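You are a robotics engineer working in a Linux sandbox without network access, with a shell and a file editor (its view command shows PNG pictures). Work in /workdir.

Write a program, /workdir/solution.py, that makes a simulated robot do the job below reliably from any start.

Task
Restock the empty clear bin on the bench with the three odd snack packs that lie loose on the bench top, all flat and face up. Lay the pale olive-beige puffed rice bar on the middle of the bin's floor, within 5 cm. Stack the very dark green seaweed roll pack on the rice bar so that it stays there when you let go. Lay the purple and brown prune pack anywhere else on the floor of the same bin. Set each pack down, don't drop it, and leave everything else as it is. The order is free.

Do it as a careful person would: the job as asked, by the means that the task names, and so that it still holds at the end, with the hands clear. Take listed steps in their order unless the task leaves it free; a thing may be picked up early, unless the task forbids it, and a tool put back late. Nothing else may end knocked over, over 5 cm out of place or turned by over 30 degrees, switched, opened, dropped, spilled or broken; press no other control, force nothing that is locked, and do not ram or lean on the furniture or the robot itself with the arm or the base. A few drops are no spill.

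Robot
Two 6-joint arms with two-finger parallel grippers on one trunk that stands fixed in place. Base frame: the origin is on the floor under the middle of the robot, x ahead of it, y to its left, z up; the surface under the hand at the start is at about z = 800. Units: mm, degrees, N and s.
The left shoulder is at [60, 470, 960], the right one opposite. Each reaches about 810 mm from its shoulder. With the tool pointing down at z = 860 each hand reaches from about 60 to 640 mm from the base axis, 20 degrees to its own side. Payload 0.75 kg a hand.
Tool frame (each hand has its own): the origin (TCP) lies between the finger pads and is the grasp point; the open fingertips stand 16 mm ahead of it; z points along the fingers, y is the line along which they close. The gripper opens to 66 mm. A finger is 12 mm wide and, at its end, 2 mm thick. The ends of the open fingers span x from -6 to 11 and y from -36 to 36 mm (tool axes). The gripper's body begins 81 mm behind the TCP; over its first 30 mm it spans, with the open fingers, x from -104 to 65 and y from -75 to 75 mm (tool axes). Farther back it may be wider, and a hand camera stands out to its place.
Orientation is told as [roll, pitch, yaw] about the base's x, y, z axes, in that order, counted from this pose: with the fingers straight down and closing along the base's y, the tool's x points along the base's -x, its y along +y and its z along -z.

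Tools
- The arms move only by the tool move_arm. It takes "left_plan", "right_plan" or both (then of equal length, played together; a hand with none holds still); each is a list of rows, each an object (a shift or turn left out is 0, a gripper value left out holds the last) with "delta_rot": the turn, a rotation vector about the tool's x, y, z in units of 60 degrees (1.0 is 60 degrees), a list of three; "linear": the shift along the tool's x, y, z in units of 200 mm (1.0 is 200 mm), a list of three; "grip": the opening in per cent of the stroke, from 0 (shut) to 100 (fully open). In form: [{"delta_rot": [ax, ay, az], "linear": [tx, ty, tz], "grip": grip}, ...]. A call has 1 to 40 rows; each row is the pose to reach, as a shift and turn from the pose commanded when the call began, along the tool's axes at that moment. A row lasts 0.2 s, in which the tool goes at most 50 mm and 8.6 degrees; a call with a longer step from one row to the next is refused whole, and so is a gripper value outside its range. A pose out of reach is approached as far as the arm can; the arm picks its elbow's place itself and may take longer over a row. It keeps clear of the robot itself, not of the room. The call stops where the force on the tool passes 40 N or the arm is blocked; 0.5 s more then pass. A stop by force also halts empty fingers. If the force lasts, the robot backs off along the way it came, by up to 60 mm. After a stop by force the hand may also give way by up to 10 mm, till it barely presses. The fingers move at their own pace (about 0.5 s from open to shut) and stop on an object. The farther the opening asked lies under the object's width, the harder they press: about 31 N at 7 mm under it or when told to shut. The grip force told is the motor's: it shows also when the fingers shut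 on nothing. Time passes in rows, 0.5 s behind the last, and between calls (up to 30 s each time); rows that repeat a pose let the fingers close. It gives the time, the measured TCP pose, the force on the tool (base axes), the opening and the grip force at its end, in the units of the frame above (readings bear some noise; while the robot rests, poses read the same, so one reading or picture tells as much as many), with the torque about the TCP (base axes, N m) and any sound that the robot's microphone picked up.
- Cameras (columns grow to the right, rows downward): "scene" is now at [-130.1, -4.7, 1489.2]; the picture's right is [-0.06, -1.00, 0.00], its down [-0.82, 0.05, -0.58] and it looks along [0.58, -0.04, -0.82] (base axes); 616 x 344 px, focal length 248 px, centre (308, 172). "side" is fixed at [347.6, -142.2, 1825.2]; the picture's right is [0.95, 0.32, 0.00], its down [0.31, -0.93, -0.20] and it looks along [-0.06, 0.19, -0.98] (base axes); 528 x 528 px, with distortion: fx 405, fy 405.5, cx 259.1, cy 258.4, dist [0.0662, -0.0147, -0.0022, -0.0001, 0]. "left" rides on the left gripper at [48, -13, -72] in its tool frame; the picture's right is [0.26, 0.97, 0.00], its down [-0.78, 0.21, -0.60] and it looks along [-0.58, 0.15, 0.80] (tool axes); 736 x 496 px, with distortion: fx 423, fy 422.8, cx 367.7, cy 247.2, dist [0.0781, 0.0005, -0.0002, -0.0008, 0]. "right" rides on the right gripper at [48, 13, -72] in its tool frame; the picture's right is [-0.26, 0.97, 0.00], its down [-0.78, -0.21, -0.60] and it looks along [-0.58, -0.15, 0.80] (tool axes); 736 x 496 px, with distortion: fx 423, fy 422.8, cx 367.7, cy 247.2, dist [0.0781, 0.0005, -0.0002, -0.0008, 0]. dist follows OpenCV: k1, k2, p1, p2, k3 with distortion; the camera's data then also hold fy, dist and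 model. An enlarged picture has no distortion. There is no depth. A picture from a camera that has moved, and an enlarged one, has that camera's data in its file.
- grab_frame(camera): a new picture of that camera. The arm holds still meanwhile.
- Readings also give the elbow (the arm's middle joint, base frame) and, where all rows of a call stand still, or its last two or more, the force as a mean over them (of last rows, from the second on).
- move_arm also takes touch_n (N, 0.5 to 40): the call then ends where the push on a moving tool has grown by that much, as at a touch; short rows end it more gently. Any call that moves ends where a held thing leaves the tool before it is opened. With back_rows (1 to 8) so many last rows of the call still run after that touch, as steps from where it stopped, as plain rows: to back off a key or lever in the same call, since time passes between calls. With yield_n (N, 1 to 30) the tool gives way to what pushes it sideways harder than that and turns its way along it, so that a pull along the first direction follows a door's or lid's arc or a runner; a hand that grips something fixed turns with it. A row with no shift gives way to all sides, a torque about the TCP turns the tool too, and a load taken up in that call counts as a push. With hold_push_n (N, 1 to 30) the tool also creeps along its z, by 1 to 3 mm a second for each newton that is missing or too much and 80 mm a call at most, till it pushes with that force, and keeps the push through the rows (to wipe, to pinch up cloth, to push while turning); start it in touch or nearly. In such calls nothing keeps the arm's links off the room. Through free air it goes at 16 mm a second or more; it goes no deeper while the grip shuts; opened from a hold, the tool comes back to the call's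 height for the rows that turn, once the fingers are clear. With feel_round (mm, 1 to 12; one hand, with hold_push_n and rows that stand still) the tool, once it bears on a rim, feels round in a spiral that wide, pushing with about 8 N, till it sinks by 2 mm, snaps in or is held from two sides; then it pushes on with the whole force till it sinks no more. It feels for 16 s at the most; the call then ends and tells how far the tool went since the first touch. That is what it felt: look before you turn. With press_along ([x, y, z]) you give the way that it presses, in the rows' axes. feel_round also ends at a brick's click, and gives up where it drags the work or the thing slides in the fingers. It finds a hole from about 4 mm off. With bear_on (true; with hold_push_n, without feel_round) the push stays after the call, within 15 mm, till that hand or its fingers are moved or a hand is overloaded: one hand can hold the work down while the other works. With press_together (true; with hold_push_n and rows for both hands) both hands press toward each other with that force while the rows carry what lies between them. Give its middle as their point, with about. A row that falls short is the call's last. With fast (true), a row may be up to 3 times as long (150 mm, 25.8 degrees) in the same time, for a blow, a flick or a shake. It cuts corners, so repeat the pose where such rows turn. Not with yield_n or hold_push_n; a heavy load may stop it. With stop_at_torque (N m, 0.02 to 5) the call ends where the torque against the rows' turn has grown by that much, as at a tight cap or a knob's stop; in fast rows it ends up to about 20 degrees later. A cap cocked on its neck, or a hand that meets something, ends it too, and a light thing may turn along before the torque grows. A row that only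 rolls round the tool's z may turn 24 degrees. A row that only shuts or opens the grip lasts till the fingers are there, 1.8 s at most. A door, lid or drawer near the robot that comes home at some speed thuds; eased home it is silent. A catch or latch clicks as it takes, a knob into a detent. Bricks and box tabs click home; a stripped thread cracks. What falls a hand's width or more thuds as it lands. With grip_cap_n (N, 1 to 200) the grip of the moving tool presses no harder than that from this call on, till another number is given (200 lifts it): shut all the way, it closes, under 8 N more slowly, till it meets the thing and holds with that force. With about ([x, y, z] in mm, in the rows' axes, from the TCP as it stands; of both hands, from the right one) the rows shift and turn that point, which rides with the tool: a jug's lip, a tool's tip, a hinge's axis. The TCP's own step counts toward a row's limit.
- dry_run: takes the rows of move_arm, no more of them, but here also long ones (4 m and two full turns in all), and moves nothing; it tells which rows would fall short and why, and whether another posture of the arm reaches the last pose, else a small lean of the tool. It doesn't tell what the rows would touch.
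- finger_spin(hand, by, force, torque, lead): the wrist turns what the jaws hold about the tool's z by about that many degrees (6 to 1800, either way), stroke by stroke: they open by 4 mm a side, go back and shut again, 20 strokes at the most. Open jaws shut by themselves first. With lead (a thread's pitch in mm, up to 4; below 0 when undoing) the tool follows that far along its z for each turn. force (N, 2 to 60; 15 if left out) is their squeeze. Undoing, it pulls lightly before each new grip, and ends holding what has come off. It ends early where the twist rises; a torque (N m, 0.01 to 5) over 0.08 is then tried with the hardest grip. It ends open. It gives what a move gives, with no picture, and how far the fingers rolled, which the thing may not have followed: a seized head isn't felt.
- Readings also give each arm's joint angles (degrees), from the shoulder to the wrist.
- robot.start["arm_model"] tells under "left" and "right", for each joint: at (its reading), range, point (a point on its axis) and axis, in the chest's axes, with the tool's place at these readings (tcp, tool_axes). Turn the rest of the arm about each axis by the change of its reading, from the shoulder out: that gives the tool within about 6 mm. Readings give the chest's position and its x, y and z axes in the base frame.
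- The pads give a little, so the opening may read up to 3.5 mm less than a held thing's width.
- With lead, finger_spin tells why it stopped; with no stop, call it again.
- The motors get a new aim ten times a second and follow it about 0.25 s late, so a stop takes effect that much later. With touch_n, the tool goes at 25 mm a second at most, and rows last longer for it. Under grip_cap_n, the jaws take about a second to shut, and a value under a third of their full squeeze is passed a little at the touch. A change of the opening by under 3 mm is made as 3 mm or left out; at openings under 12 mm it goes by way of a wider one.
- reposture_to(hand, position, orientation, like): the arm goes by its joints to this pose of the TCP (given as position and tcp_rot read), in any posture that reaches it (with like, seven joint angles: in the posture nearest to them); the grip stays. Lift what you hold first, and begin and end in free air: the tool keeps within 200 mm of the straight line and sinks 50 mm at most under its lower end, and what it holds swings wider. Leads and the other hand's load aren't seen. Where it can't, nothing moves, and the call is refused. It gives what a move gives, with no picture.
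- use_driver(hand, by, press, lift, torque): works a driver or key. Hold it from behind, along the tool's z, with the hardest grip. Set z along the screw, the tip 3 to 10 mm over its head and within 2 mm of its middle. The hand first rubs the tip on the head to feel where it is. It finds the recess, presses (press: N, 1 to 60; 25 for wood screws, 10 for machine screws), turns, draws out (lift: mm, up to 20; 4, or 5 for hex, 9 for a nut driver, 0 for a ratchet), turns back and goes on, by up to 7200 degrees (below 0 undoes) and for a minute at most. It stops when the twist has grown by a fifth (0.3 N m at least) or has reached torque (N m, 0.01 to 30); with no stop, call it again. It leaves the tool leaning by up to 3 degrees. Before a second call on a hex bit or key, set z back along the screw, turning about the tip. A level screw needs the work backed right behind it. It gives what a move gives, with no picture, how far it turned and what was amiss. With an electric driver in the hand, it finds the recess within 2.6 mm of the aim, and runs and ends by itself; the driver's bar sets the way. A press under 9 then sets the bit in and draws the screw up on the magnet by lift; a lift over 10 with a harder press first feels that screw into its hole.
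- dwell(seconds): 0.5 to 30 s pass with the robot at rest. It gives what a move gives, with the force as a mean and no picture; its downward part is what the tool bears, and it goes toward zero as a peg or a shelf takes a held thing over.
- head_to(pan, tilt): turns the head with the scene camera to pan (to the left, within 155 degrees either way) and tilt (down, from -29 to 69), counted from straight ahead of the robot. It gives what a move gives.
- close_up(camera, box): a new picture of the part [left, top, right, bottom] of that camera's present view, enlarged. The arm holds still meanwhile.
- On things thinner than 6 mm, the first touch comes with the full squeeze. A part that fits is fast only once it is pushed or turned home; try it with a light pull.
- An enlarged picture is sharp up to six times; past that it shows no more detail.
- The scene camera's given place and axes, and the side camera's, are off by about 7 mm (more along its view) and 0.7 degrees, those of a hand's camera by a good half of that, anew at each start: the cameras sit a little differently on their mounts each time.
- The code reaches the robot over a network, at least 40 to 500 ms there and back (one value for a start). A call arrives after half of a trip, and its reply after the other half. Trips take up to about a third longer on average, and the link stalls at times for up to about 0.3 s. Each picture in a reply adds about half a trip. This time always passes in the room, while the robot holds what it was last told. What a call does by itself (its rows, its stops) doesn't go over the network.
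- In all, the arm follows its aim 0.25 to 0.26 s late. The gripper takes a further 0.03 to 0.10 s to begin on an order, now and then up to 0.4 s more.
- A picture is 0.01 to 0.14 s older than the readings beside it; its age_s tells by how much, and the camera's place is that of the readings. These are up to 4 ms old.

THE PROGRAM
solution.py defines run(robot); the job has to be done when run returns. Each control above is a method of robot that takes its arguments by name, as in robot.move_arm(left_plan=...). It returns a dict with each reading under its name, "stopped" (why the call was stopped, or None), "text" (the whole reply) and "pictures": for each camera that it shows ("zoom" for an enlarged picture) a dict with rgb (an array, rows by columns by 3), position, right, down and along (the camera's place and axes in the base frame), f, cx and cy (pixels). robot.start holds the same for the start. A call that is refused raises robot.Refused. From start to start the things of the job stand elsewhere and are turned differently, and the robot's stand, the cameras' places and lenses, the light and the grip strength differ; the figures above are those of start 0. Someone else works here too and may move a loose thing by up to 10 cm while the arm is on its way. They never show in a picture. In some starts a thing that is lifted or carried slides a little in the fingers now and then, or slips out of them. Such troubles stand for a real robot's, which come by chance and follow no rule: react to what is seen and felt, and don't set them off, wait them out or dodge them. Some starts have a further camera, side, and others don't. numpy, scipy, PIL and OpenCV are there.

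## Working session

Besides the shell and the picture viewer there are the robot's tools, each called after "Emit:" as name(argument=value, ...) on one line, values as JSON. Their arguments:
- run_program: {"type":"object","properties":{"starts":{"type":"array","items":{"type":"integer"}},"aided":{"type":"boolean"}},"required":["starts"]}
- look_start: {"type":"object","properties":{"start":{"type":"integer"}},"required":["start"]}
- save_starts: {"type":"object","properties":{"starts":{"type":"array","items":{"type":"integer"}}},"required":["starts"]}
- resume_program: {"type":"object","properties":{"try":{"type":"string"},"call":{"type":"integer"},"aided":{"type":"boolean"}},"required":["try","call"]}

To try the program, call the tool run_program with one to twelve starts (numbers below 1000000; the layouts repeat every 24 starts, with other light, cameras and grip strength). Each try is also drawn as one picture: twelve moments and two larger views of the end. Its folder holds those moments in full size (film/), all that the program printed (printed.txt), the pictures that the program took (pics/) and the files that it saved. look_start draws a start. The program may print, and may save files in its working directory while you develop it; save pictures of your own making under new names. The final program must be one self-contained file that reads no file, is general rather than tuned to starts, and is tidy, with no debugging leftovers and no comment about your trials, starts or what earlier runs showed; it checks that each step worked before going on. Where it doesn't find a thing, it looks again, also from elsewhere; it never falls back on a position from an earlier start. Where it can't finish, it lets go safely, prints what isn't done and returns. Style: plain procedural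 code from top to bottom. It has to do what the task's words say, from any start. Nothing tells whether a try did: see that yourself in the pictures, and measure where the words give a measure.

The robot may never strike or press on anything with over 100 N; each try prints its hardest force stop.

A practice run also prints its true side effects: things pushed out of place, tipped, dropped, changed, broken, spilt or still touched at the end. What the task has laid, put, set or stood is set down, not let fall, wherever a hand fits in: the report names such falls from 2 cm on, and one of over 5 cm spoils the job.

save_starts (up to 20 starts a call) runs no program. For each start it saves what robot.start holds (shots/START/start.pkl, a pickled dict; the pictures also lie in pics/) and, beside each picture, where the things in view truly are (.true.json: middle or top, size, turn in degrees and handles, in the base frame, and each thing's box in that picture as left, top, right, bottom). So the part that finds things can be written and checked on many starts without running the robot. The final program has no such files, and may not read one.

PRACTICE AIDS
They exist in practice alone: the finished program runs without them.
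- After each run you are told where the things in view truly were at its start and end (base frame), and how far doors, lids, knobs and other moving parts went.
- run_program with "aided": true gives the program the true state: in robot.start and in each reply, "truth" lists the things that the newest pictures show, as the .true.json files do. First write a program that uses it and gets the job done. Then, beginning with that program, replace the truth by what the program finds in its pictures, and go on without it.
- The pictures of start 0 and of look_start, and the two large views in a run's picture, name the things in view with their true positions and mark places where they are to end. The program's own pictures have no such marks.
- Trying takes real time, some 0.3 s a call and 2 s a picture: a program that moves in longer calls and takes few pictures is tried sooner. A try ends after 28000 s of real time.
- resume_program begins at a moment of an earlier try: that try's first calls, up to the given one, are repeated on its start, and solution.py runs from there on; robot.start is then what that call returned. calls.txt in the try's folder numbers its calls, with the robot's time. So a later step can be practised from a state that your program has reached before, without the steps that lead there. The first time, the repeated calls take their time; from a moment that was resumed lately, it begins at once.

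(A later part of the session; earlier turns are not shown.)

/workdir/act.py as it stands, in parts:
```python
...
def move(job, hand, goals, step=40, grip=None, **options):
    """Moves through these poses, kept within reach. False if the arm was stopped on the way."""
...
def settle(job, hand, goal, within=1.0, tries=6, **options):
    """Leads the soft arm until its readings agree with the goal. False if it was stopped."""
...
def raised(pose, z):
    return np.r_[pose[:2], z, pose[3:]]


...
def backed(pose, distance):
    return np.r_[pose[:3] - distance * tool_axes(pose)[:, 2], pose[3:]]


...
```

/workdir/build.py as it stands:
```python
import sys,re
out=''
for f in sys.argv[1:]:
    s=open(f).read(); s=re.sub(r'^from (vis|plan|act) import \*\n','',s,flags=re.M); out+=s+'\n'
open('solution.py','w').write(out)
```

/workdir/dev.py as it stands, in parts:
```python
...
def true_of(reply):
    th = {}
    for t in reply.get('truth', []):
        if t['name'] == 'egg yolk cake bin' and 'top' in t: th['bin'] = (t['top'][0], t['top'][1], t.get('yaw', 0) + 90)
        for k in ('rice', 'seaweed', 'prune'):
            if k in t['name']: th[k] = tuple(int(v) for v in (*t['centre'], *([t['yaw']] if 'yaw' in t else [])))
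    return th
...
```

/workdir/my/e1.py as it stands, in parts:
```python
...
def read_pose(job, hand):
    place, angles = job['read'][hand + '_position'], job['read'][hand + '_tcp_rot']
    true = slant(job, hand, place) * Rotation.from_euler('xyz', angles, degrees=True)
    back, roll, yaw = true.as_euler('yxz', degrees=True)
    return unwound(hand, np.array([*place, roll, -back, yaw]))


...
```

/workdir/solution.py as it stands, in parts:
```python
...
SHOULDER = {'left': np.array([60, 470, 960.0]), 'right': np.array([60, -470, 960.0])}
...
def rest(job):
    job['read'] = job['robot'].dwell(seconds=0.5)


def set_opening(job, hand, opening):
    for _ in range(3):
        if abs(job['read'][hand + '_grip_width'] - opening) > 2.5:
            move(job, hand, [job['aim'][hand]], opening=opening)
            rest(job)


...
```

View /workdir/runs/020_start31/m.png

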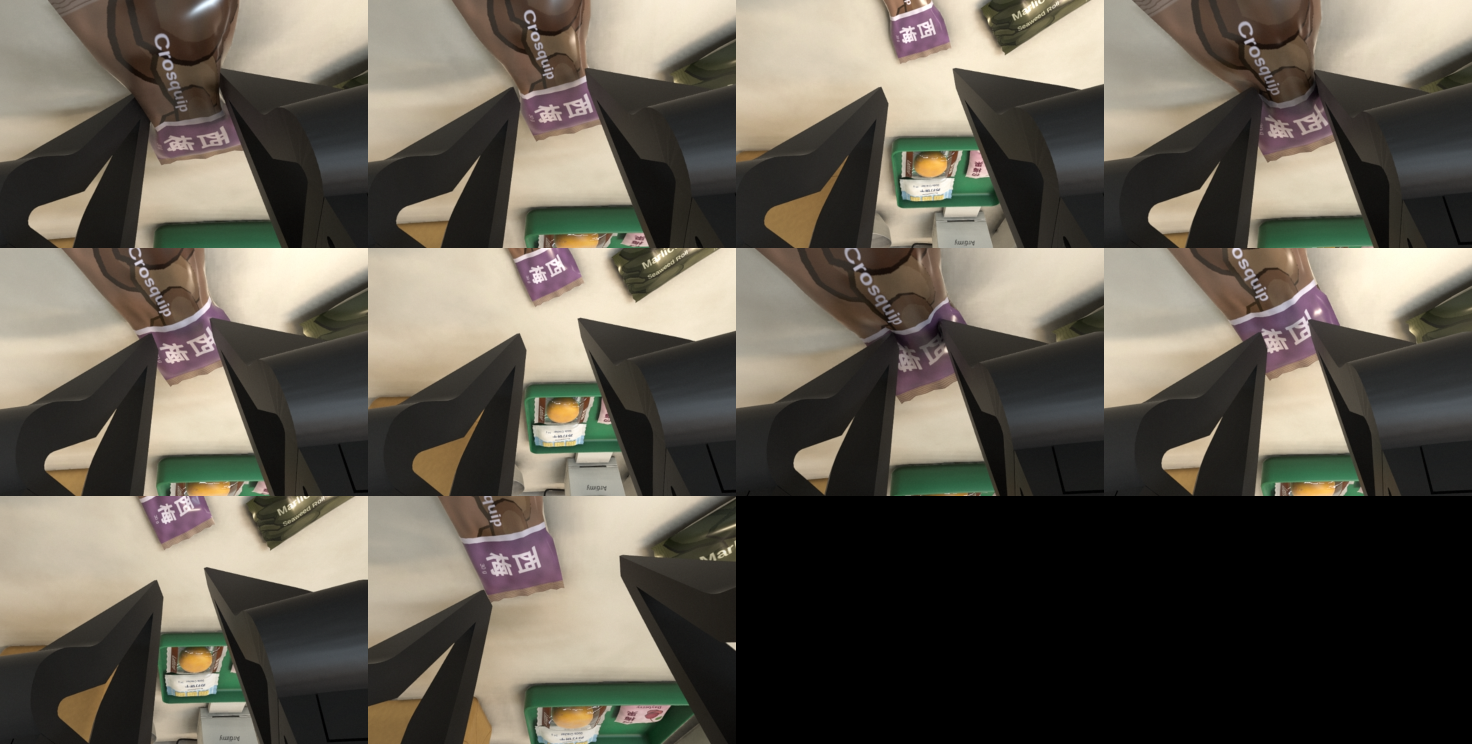

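```bash
cd /workdir; cat > my/probe.py <<'E'

def run(robot):
    job = {'robot': robot, 'read': robot.start, 'aim': {}, 'slant': dict.fromkeys(SHOULDER, np.zeros(3))}
    hand = HAND
    job['aim'][hand] = base = read_pose(job, hand)
    def show(tag):
        r = job['read']; print(tag, r['t'], r[hand + '_position'], r[hand + '_ft_force'], r['stopped'], [l for l in r['text'].splitlines() if not re.match(r'(t|left_|right_|chest|head|right joints|left joints)', l)])
    show('start')
    for kind, n in (('hold', 1), ('hold', 3), ('touch', 3), ('touch', 6)):
        settle(job, hand, backed(base, 23), 1.2); settle(job, hand, backed(base, 3), 1.5, 1, 4); show('above')
        if kind == 'hold':
            job['read'] = robot.move_arm(**{hand + '_plan': [{}] * 8}, hold_push_n=n)
        else:
            job['read'] = robot.move_arm(**{hand + '_plan': [{'linear': [0, 0, 1.5 * k / 200]} for k in range(1, 13)]}, touch_n=n)
        show(f'{kind} {n}'); rest(job); show('rest'); job['aim'][hand] = read_pose(job, hand)
    set_opening(job, hand, 35); show('shut'); print(job['read'][hand + '_finger_force'])
    move(job, hand, [raised(base, base[2] + 35)], 12); move(job, hand, [raised(base, base[2] + 150)], 30); rest(job)
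    print(true_of(robot.grab_frame(camera=hand)), job['read'][hand + '_finger_force'])
import re
HAND = 'right'
E
python build.py src.py dev.py my/probe.py
```

```text
(no output)
```

Emit:
resume_program(try="018_start31", call=68, aided=true)

```text
start 31: the program ran to its end; ended at 125 s after 31 calls; force stops 0; side effects: none; picture: runs/021_start31/film.png
truly, at the start (base frame, mm): puffed rice bar middle [317.0, 325.0, 814.0], turned -27.0 degrees; egg yolk cake bin top [413.0, 115.0, 804.0], turned -77.0 degrees; seaweed roll pack middle [362.0, -144.0, 811.0], turned 129.0 degrees; prune pack middle [373.0, -266.0, 811.0], turned 14.0 degrees; egg yolk cake bin middle [412.0, 115.0, 862.0], turned -77.0 degrees; bayberry sachet middle [615.0, -137.0, 812.0], turned -86.0 degrees; egg cake pack middle [606.0, -238.0, 819.0], turned -93.0 degrees; print key middle [671.0, -11.0, 880.0], slid to -0.0 (shut 0.0, open 2.0); returns tray middle [650.0, -195.0, 815.0], turned -90.0 degrees; tare key middle [671.0, 31.0, 880.0], slid to -0.0 (shut 0.0, open 2.0); cracker key middle [671.0, 73.0, 880.0], slid to -0.0 (shut 0.0, open 2.0); bayberry key middle [671.0, 115.0, 880.0], slid to -0.0 (shut 0.0, open 2.0); egg cake key middle [671.0, 157.0, 880.0], slid to -0.0 (shut 0.0, open 2.0)
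truly, at the end (base frame, mm): puffed rice bar middle [446.0, 116.0, 816.0]; egg yolk cake bin top [411.0, 115.0, 804.0], turned -77.0 degrees; seaweed roll pack middle [362.0, -144.0, 811.0], turned 129.0 degrees; prune pack middle [369.0, -268.0, 810.0]; egg cake pack middle [606.0, -238.0, 819.0], turned -93.0 degrees; bayberry sachet middle [615.0, -137.0, 812.0], turned -86.0 degrees; returns tray middle [650.0, -195.0, 815.0], turned -90.0 degrees; paper bag middle [640.0, -450.0, 890.0]; soda cracker pack middle [695.0, -240.0, 816.0], turned -88.0 degrees; bayberry sachet middle [617.0, 499.0, 880.0], turned 61.0 degrees; bayberry sachet middle [590.0, 388.0, 849.0], turned 173.0 degrees; bayberry sachet middle [639.0, 516.0, 897.0], turned -92.0 degrees; bayberry sachet middle [613.0, 484.0, 846.0], turned -149.0 degrees; bayberry sachet middle [603.0, 383.0, 825.0], turned -91.0 degrees; egg yolk cake bin middle [410.0, 115.0, 862.0], turned -77.0 degrees; print key middle [671.0, -11.0, 880.0], slid to -0.0 (shut 0.0, open 2.0)
truly, parts that move: print key slides from 0 (shut) to 2 (open) mm: -0 at the start, -0 to -0 on the way, -0 at the end; tare key slides from 0 (shut) to 2 (open) mm: -0 at the start, -0 to -0 on the way, -0 at the end; cracker key slides from 0 (shut) to 2 (open) mm: -0 at the start, -0 to -0 on the way, -0 at the end; bayberry key slides from 0 (shut) to 2 (open) mm: -0 at the start, -0 to -0 on the way, -0 at the end; egg cake key slides from 0 (shut) to 2 (open) mm: -0 at the start, -0 to -0 on the way, -0 at the end
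start 83.1 [373.4, -263.3, 819.5] [-4.1, -3.7, 5.7] None []
above 87.9 [376.6, -259.2, 835.4] [0.3, 0.5, 5.0] None []
hold 1 90.2 [377.0, -259.4, 832.1] [-3.1, -1.1, 5.4] None []
rest 91.3 [377.1, -259.5, 831.9] [-2.5, -1.0, 5.6] None []
above 95.3 [374.2, -260.3, 835.4] [0.7, 2.0, 5.2] None []
hold 3 97.5 [375.7, -259.9, 824.7] [0.8, 2.1, 6.5] None []
rest 98.7 [375.6, -260.1, 824.5] [-0.4, 0.5, 5.6] None []
above 104.3 [378.0, -258.5, 838.0] [2.2, 1.5, 6.3] None []
touch 3 106.8 [378.4, -259.0, 823.6] [-1.6, -0.9, -2.5] stopped in row 9 (right hand): the force on the tool changed by as much as was asked; the commanded pose now lies on the row's line, as far along as the tool got ["stopped in row 9 (right hand): the force on the tool changed by as much as was asked; the commanded pose now lies on the row's line, as far along as the tool got"]
rest 108.0 [378.2, -259.1, 823.5] [2.8, 3.6, -0.5] None []
above 113.6 [378.2, -259.8, 836.9] [-0.1, 0.5, 5.9] None []
touch 6 117.0 [380.3, -258.7, 818.3] [-3.3, -0.8, -1.7] stopped in row 12 (right hand): the force on the tool changed by as much as was asked; the commanded pose now lies on the row's line, as far along as the tool got ["stopped in row 12 (right hand): the force on the tool changed by as much as was asked; the commanded pose now lies on the row's line, as far along as the tool got"]
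rest 118.3 [380.3, -258.7, 818.3] [-2.8, -0.3, -2.1] None []
shut 121.0 [380.4, -260.1, 818.2] [0.2, 0.5, -0.5] None []
0.1
{'rice': (446, 116, 816), 'bin': (411.0, 115.0, 13.0), 'seaweed': (362, -144, 811, 129), 'prune': (369, -268, 810)} 0.0
```

```bash
cd /workdir && wc -l src.py && sed -n 1,330p src.py
```

```text
1069 src.py
"""Restocks the empty clear bin: rice bar in the middle, seaweed pack on top of it, prune pack beside them.

The program looks over the bench, does the first thing that is still amiss, and looks again, until all is in place.
Units are mm and degrees. A hand's pose is x, y, z, roll, lean, yaw; a pack is x, y, z, yaw, tilt; the bin is x, y, yaw.
"""
import itertools

import cv2
import numpy as np
from scipy import ndimage
from scipy.spatial.transform import Rotation

BENCH_Z = 800.0
FLOOR_Z = BENCH_Z + 4
BIN_HALF = (158, 108)
PACK_SIZE = {'rice': (104, 58, 28), 'seaweed': (104, 58, 22), 'prune': (104, 56, 22)}
PACK_HALF = (52, 29)
WAIST = {'rice': 2.0, 'seaweed': 2.1, 'prune': 1.1}
# Mean and spread of each pack's main colour and of its mark, against the bench, as tones() gives them.
PRINT = {'rice': (((-0.5, 0.03, -0.22), (0.25, 0.04, 0.07)), ((-0.25, -0.01, -0.04), (0.25, 0.04, 0.07))),
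         'seaweed': (((-1.15, -0.05, -0.18), (0.35, 0.04, 0.09)), ((-0.8, -0.07, -0.6), (0.35, 0.05, 0.2))),
         'prune': (((-0.68, 0.16, -0.07), (0.3, 0.06, 0.08)), ((-0.6, 0.18, 0.27), (0.3, 0.08, 0.11)))}
STACK_RISE = 23.0
GOAL_WORDS = {'middle': "on the middle of the bin's floor", 'aside': "on the bin's floor", 'stack': 'on the rice bar'}
MAX_ROUNDS = 16

SHOULDER = {'left': np.array([60, 470, 960.0]), 'right': np.array([60, -470, 960.0])}
PARK = {'left': (300, 470, 1070, 0, 0, 0), 'right': (280, -440, 1090, 0, 0, 0)}
REACH, WRIST = 590.0, 200.0
OPEN = 66.0
# The packs are soft: a set opening carries them, a set force would crush them.
HOLD = {'rice': 41.0, 'seaweed': 38.0, 'prune': 35.0}
TIP_GAP = 1.5
TRAVEL_Z = 975.0
LEANS = (-10, 0, 10, 20, 30, 40)
TURNS = np.arange(0, 360, 15)
UP = np.array([0, 0, 1.0])
CLUTTER_CORNER, CLUTTER_CELL = np.array([150, -600, BENCH_Z]), np.array([6, 6, 30])


# Geometry

def wrap(degrees):
    return (degrees + 180) % 360 - 180


def turn(axis, degrees):
    return Rotation.from_euler(axis, degrees, degrees=True).as_matrix()


def tool_axes(pose):
    """Lean tips the top of the tool toward its own x."""
    return turn('yxz', [-pose[4], pose[3], pose[5]]) @ np.diag([-1.0, 1, -1])


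def bearing(hand, places):
    d = np.asarray(places)[..., :2] - SHOULDER[hand][:2]
    return np.degrees(np.arctan2(d[..., 1], d[..., 0]))


def unwound(hand, pose):
    """The same pose with its yaw counted from the arm's own direction, so that the wrist never winds up."""
    return np.r_[pose[:5], bearing(hand, pose) + wrap(pose[5] - bearing(hand, pose))]


def raised(pose, z):
    return np.r_[pose[:2], z, pose[3:]]


def backed(pose, distance):
    return np.r_[pose[:3] - distance * tool_axes(pose)[:, 2], pose[3:]]


def from_bin(job, points):
    return np.asarray(points) @ turn('z', job['bin'][2]).T + [*job['bin'][:2], BENCH_Z]


def bin_local(job, places):
    return (np.asarray(places)[..., :2] - job['bin'][:2]) @ turn('z', job['bin'][2])[:2, :2]


def in_bin(job, places):
    return np.all(np.abs(bin_local(job, places)) < BIN_HALF, axis=-1)


def gap_to_box(points, box, half, top, side=1):
    """Least room (negative for a clash) between sets of points and an upright box at (x, y, yaw).

    With side -1 the points belong inside its walls. Room in height counts more, since it is better known."""
    local = (points[..., :2] - np.float32(box[:2])) @ np.float32(turn('z', box[2])[:2, :2])
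    over_x, over_y = np.abs(local[..., 0]) - half[0], np.abs(local[..., 1]) - half[1]
    level = side * (np.hypot(np.maximum(over_x, 0), np.maximum(over_y, 0)) + np.minimum(np.maximum(over_x, over_y), 0))
    above = 1.6 * (points[..., 2] - (top(local) if callable(top) else top))
    return (np.hypot(np.maximum(level, 0), np.maximum(above, 0)) + np.minimum(np.maximum(level, above), 0)).min(-1)


def wall_top(local):
    return BENCH_Z + np.where((local[..., 0] < -120) & (np.abs(local[..., 1]) < 85), 95, 125)


def gap_to_pack(points, pack):
    return gap_to_box(points, pack[[0, 1, 3]], PACK_HALF, pack[2] + 12)


def pack_rim(pack):
    return pack_outline('rice')[0][1::3, 0] @ turn('z', pack[3]).T + pack[:3]


def gap_between(pack, other):
    """The room between two packs as seen from above."""
    grid = np.array(list(itertools.product(np.linspace(-52, 52, 9), np.linspace(-28, 28, 5), [0])))
    return gap_to_box(grid @ turn('z', pack[3]).T + pack[:3], other[[0, 1, 3]], PACK_HALF, np.inf)


# Shapes

def pillow(name, u, v, pinch=0.0):
    """Points on a pack's upper face in its own frame, for u and v from -1 to 1. Fingers pinch its waist."""
    length, width, height = PACK_SIZE[name]
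    half = width / 2 - WAIST[name] * (1 - u * u) - pinch * np.exp(-(u / 0.4) ** 2)
    rise = np.maximum(1 - np.abs(u / 0.88) ** 3, 0) ** 0.75 * (1 - np.abs(v) ** 2.5) ** 0.6
    return np.stack([u * (length / 2 - 0.7), v * half, rise * height / 2], -1)


def pack_outline(name, pinch=0.0):
    """For places round a pack's seam: the points that may form its silhouette there, and the seam's direction."""
    long, short = np.linspace(-0.95, 0.95, 22), np.linspace(-0.9, 0.9, 12)
    u = np.r_[long, np.ones(12), -long, -np.ones(12)][:, None]
    v = np.r_[-np.ones(22), short, np.ones(22), -short][:, None]
    inward, end = np.array([1, 0.93, 0.85, 0.75, 0.6]), np.abs(u) == 1
    upper = pillow(name, u * np.where(end, inward, 1), v * np.where(end, 1, inward), pinch)
    ahead = np.repeat([(1, 0, 0), (0, 1, 0), (-1, 0, 0), (0, -1, 0)], [22, 12, 22, 12], 0)
    return np.concatenate([upper, upper * [1, 1, -1]], 1), ahead


def print_regions(name, u, v):
    """Where a pack's main colour and its mark lie, for places u, v (mm) on it."""
    body = (np.abs(u) < 51) & (np.abs(v) < 27)
    mark = {'rice': (np.abs(u) < 20) & (np.abs(v) < 13), 'seaweed': np.hypot((u - 28) / 12, v / 17) < 1,
            'prune': (u > 6) & (u < 45)}[name]
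    return body & ~mark, body & mark


def finger_corners(opening, side):
    corners = np.array([(-14.8, 36.3, -20), (-2.5, 33, 16), (7.4, 33, 16), (7.4, 35.5, 16), (14.7, 51.6, -20)])
    return (corners + [0, (opening - OPEN) / 2, 0]) * [1, side, 1]


def finger_outline():
    """The open fingers' silhouette as the hand's camera sees it, in the tool frame."""
    rim, ahead = [], []
    for side in (1, -1):
        corners = finger_corners(OPEN, side)[::side]
        for a, b in zip(corners, corners[1:]):
            if np.linalg.norm(b - a) > 5:
                rim += list(np.linspace(a, b, 14)[1:-1])
                ahead += [(a - b) / np.linalg.norm(b - a)] * 12
    return np.array(rim)[:, None], np.array(ahead)


def hand_hull(hand):
    """Points along the edges of the open gripper, its cameras and its wrist, in the tool frame."""
    eye = -13 if hand == 'left' else 13
    edges = []
    for x, y, z in (((-22, 20), (-75, 75), (-71, -98)), ((45, 65), (eye - 10, eye + 10), (-66, -92)),
                    ((-104, -60), (-22, 22), (-92, -145)), ((-35, 35), (-35, 35), (-135, -230))):
        corners = list(itertools.product(x, y, z))
        edges += [(a, b) for a, b in itertools.combinations(corners, 2) if np.not_equal(a, b).sum() == 1]
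    for sx, sy in itertools.product((1, -1), (1, -1)):
        knee = (15 * sx, 52 * sy, -20)
        edges += [((2 + 5 * sx, 36 * sy, 16), knee), (knee, (22 * sx, 62 * sy, -71))]
    points = np.vstack([np.linspace(a, b, int(np.linalg.norm(np.subtract(a, b)) / 30) + 2) for a, b in edges])
    return np.unique(points.round(), axis=0)


def bin_wires():
    """Points on the bin's rims and upright edges, their directions and their wires' numbers. Its x points to the back."""
    wires = [[(158, -108, 125), (158, 108, 125)]]
    for y in (-108, 108):
        wires += [[(158, y, 125), (0, y, 125)], [(-158, y, 95), (-158, y * 0.42, 95)],
                  [(0, y, 125), (-120, y, 125), (-140, y, 120), (-153, y, 109), (-158, y, 95)],
                  [(-158, y, 95), (-158, y, 0)], [(158, y, 125), (158, y, 0)]]
    points, ahead, number = [], [], []
    for k, wire in enumerate(wires):
        for a, b in zip(np.array(wire, float), np.array(wire[1:], float)):
            count = int(np.linalg.norm(b - a) / 14) + 1
            points += [a + (b - a) * (i + 0.5) / count for i in range(count)]
            ahead += [(b - a) / np.linalg.norm(b - a)] * count
            number += [k] * count
    return np.array(points), np.array(ahead), np.array(number)


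# Reading pictures

def project(cam, points):
    """Pixel places (column, row) of points."""
    d = np.asarray(points, float) - cam['position']
    depth = np.maximum(d @ cam['along'], 1.0)
    x, y = d @ cam['right'] / depth, d @ cam['down'] / depth
    if 'dist' in cam:
        k1, k2, p1, p2 = cam['dist'][:4]
        r2 = np.minimum(x * x + y * y, 4.0)
        gain = 1 + k1 * r2 + k2 * r2 * r2
        x, y = x * gain + 2 * p1 * x * y + p2 * (r2 + 2 * x * x), y * gain + p1 * (r2 + 2 * y * y) + 2 * p2 * x * y
    return np.stack([cam['cx'] + cam['f'] * x, cam['cy'] + cam.get('fy', cam['f']) * y], -1) - 0.5


def along_ray(cam, point, z):
    """The point at height z that the camera sees in the same place."""
    return cam['position'] + (point - cam['position']) * (z - cam['position'][2]) / (point[2] - cam['position'][2])


def moved_camera(cam, rot, pos):
    return dict(cam, position=rot @ cam['position'] + pos, **{k: rot @ cam[k] for k in ('right', 'down', 'along')})


def sample(image, pixels):
    return cv2.remap(np.float32(image), np.float32(pixels), None, cv2.INTER_LINEAR)


def tones(cam, blur=1.0):
    """Log brightness, red over green and blue over green; the light only adds a constant to each."""
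    r, g, b = np.log(cv2.GaussianBlur(np.float32(cam['rgb']), (0, 0), blur) + 5).transpose(2, 0, 1)
    return np.dstack([(r + g + b) / 3, r - g, b - g])


def bench_tone(colours):
    return np.median(colours[colours[:, 0] >= np.percentile(colours[:, 0], 60)], 0)


def silhouette(cam, points, grow=0):
    mask = np.zeros(cam['rgb'].shape[:2], np.uint8)
    cv2.fillConvexPoly(mask, cv2.convexHull(np.int32(project(cam, np.reshape(points, (-1, 3))).round())), 1)
    return cv2.dilate(mask, np.ones((2 * grow + 1, 2 * grow + 1)))


def pack_silhouette(cam, name, pack, grow=0):
    return silhouette(cam, pack_outline(name)[0] @ turn('z', pack[3]).T + pack[:3], grow)


def fit_outline(cam, inside, usable, rim, ahead, pose, start, slack, reach):
    """Moves a rigid outline onto the border of the region 'inside', seeking 'reach' pixels to either side.

    A pose is a rotation matrix and a position here; slack (mm, degrees) holds it near the pose 'start'.
    Returns the pose, the share of the visible outline that lies on a border, and the share that is visible."""
    planes = tones(cam) * [1, 3, 3]
    steps = np.arange(-reach - 8, reach + 9)
    rot, pos = pose
    for spread in (reach / 2, reach / 4, 3, 1.5):
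        world = rim @ rot.T + pos
        pixels = project(cam, world)
        along = project(cam, world[:, 0] + ahead @ rot.T) - pixels[:, 0]
        normal = np.c_[-along[:, 1], along[:, 0]] / np.linalg.norm(along, axis=1, keepdims=True)
        outermost = np.arange(len(rim)), np.einsum('nkj,nj->nk', pixels, normal).argmax(1)
        world, pixels = world[outermost], pixels[outermost]
        moved = [world + e for e in np.eye(3)] + [world + np.cross(np.radians(e), world - pos) for e in np.eye(3)]
        slope = np.stack([((project(cam, m) - pixels) * normal).sum(1) for m in moved], 1)
        line = pixels[:, None] + steps[:, None] * normal[:, None]
        seen = ndimage.minimum_filter1d(sample(usable, line), 7) > 0.9
        sharp = np.linalg.norm(np.gradient(sample(planes, line), axis=1), axis=2)
        drop = ndimage.correlate1d(sample(inside, line), np.r_[np.ones(8), 0, -np.ones(8)] / 8)
        border = np.maximum(drop, 0) ** 2 * sharp / (sharp + 0.06) * seen
        off = np.r_[pos - start[1], Rotation.from_matrix(rot @ start[0].T).as_rotvec(degrees=True)]
        change = np.zeros(6)
        for _ in range(8):
            weight = border * np.exp(-0.5 * ((steps - (slope @ change)[:, None]) / spread) ** 2)
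            aim = weight @ steps / (weight.sum(1) + 1e-9)
            trust = weight.sum(1) / (weight.sum(1) + 0.2) / (2 * spread) ** 2
            change = np.linalg.solve(slope.T * trust @ slope + np.diag(1 / np.square(slack)),
                                     slope.T @ (trust * aim) - off / np.square(slack))
        rot, pos = Rotation.from_rotvec(change[3:], degrees=True).as_matrix() @ rot, pos + change[:3]
    shown = seen[:, len(steps) // 2]
    return (rot, pos), (weight.sum(1)[shown] > 0.2).sum() / max(shown.sum(), 1), shown.mean()


def fit_pack(cam, usable, name, pose, slack):
    """Fits a pack's outline, fresh or with the waist that fingers leave. The pose, how well it fits, how much is seen."""
    return max((fit_waisted(cam, usable, name, pose, slack, pinch) for pinch in (0, 4)), key=lambda found: found[1])


def fit_waisted(cam, usable, name, pose, slack, pinch):
    """Fits one outline, telling the pack from what lies round it by the colours of this very picture."""
    rim, ahead = pack_outline(name, pinch)
    cells = np.int32(np.clip((tones(cam, 1.5) - [1.5, -1.2, -1.4]) / [0.2, 0.06, 0.06], 0, 39)) @ [1600, 40, 1]
    start = pose
    for margin in (8, 3):
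        scale = cam['f'] / max((pose[1] - cam['position']) @ cam['along'], 50)
        mask = silhouette(cam, rim @ pose[0].T + pose[1])
        depth = (cv2.distanceTransform(mask, cv2.DIST_L2, 3) - cv2.distanceTransform(1 - mask, cv2.DIST_L2, 3)) / scale
        own, other = [ndimage.gaussian_filter(np.bincount(cells[zone & (usable > 0)], minlength=40 ** 3)
                                              .reshape(40, 40, 40) / (zone.sum() + 1.0), 0.8).ravel()
                      for zone in (depth > margin / 2 + pinch, (depth < -margin / 2) & (depth > -20))]
        inside = ((own + 1e-7) / (own + other + 2e-7))[cells]
        pose, fit, shown = fit_outline(cam, inside, usable, rim, ahead, pose, start, slack, int(margin * scale) + 6)
    return pose, fit, shown


def as_pack(rot, pos):
    return np.r_[pos, np.degrees(np.arctan2(rot[1, 0], rot[0, 0])), np.degrees(np.arccos(min(rot[2, 2], 1)))]


def search_pack(cam, usable, name, middle, half, yaws):
    """The best match of a pack's colours within 'half' of the point 'middle': its score and the pack."""
    xs, ys = [middle[k] + np.arange(-half[k] - 66, half[k] + 67, 3.0) for k in (0, 1)]
    grid = np.stack(np.broadcast_arrays(xs[None], ys[:, None], middle[2] + PACK_SIZE[name][2] / 4), -1)
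    pixels = project(cam, grid)
    seen = np.float32(sample(usable, pixels) > 0.9)
    best = 0.0, np.r_[middle, 0, 0]
    if seen.sum() < 300:
        return best
    colours = sample(tones(cam, 1.2 * cam['f'] / np.linalg.norm(middle - cam['position'])), pixels)
    colours -= bench_tone(colours[seen > 0])
    likes = [np.float32(seen * np.exp(-0.25 * (((colours - mean) / spread) ** 2).sum(-1))) for mean, spread in PRINT[name]]
    for yaw in yaws:
        u, v = np.tensordot(turn('z', -yaw)[:2, :2], np.meshgrid(np.arange(-66, 67, 3), np.arange(-66, 67, 3)), 1)
        main, mark = print_regions(name, u, v)
        ring = (np.abs(u) < 62) & (np.abs(v) < 39) & ~((np.abs(u) < 54) & (np.abs(v) < 31))
        in_main, in_mark, shown, in_ring, ring_shown = [
            cv2.matchTemplate(image, np.float32(region), cv2.TM_CCORR) for image, region in
            ((likes[0], main), (likes[1], mark), (seen, main | mark), (likes[0], ring), (seen, ring))]
        score = (in_main + in_mark) / (0.75 * shown + 0.25 * (main | mark).sum()) - 0.6 * in_ring / (ring_shown + 20)
        if score.max() > best[0]:
            row, column = np.unravel_index(score.argmax(), score.shape)
            best = float(score.max()), np.array([xs[column + 22], ys[row + 22], middle[2], yaw, 0])
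    return best


def face_pattern(cam, name, rot, pos, margin=0):
    """The fine pattern on the middle of a pack's face, spread out flat at a pixel a mm."""
    u, v = np.meshgrid(np.arange(-30 - margin, 31 + margin), np.arange(-16 - margin // 4, 17 + margin // 4))
```

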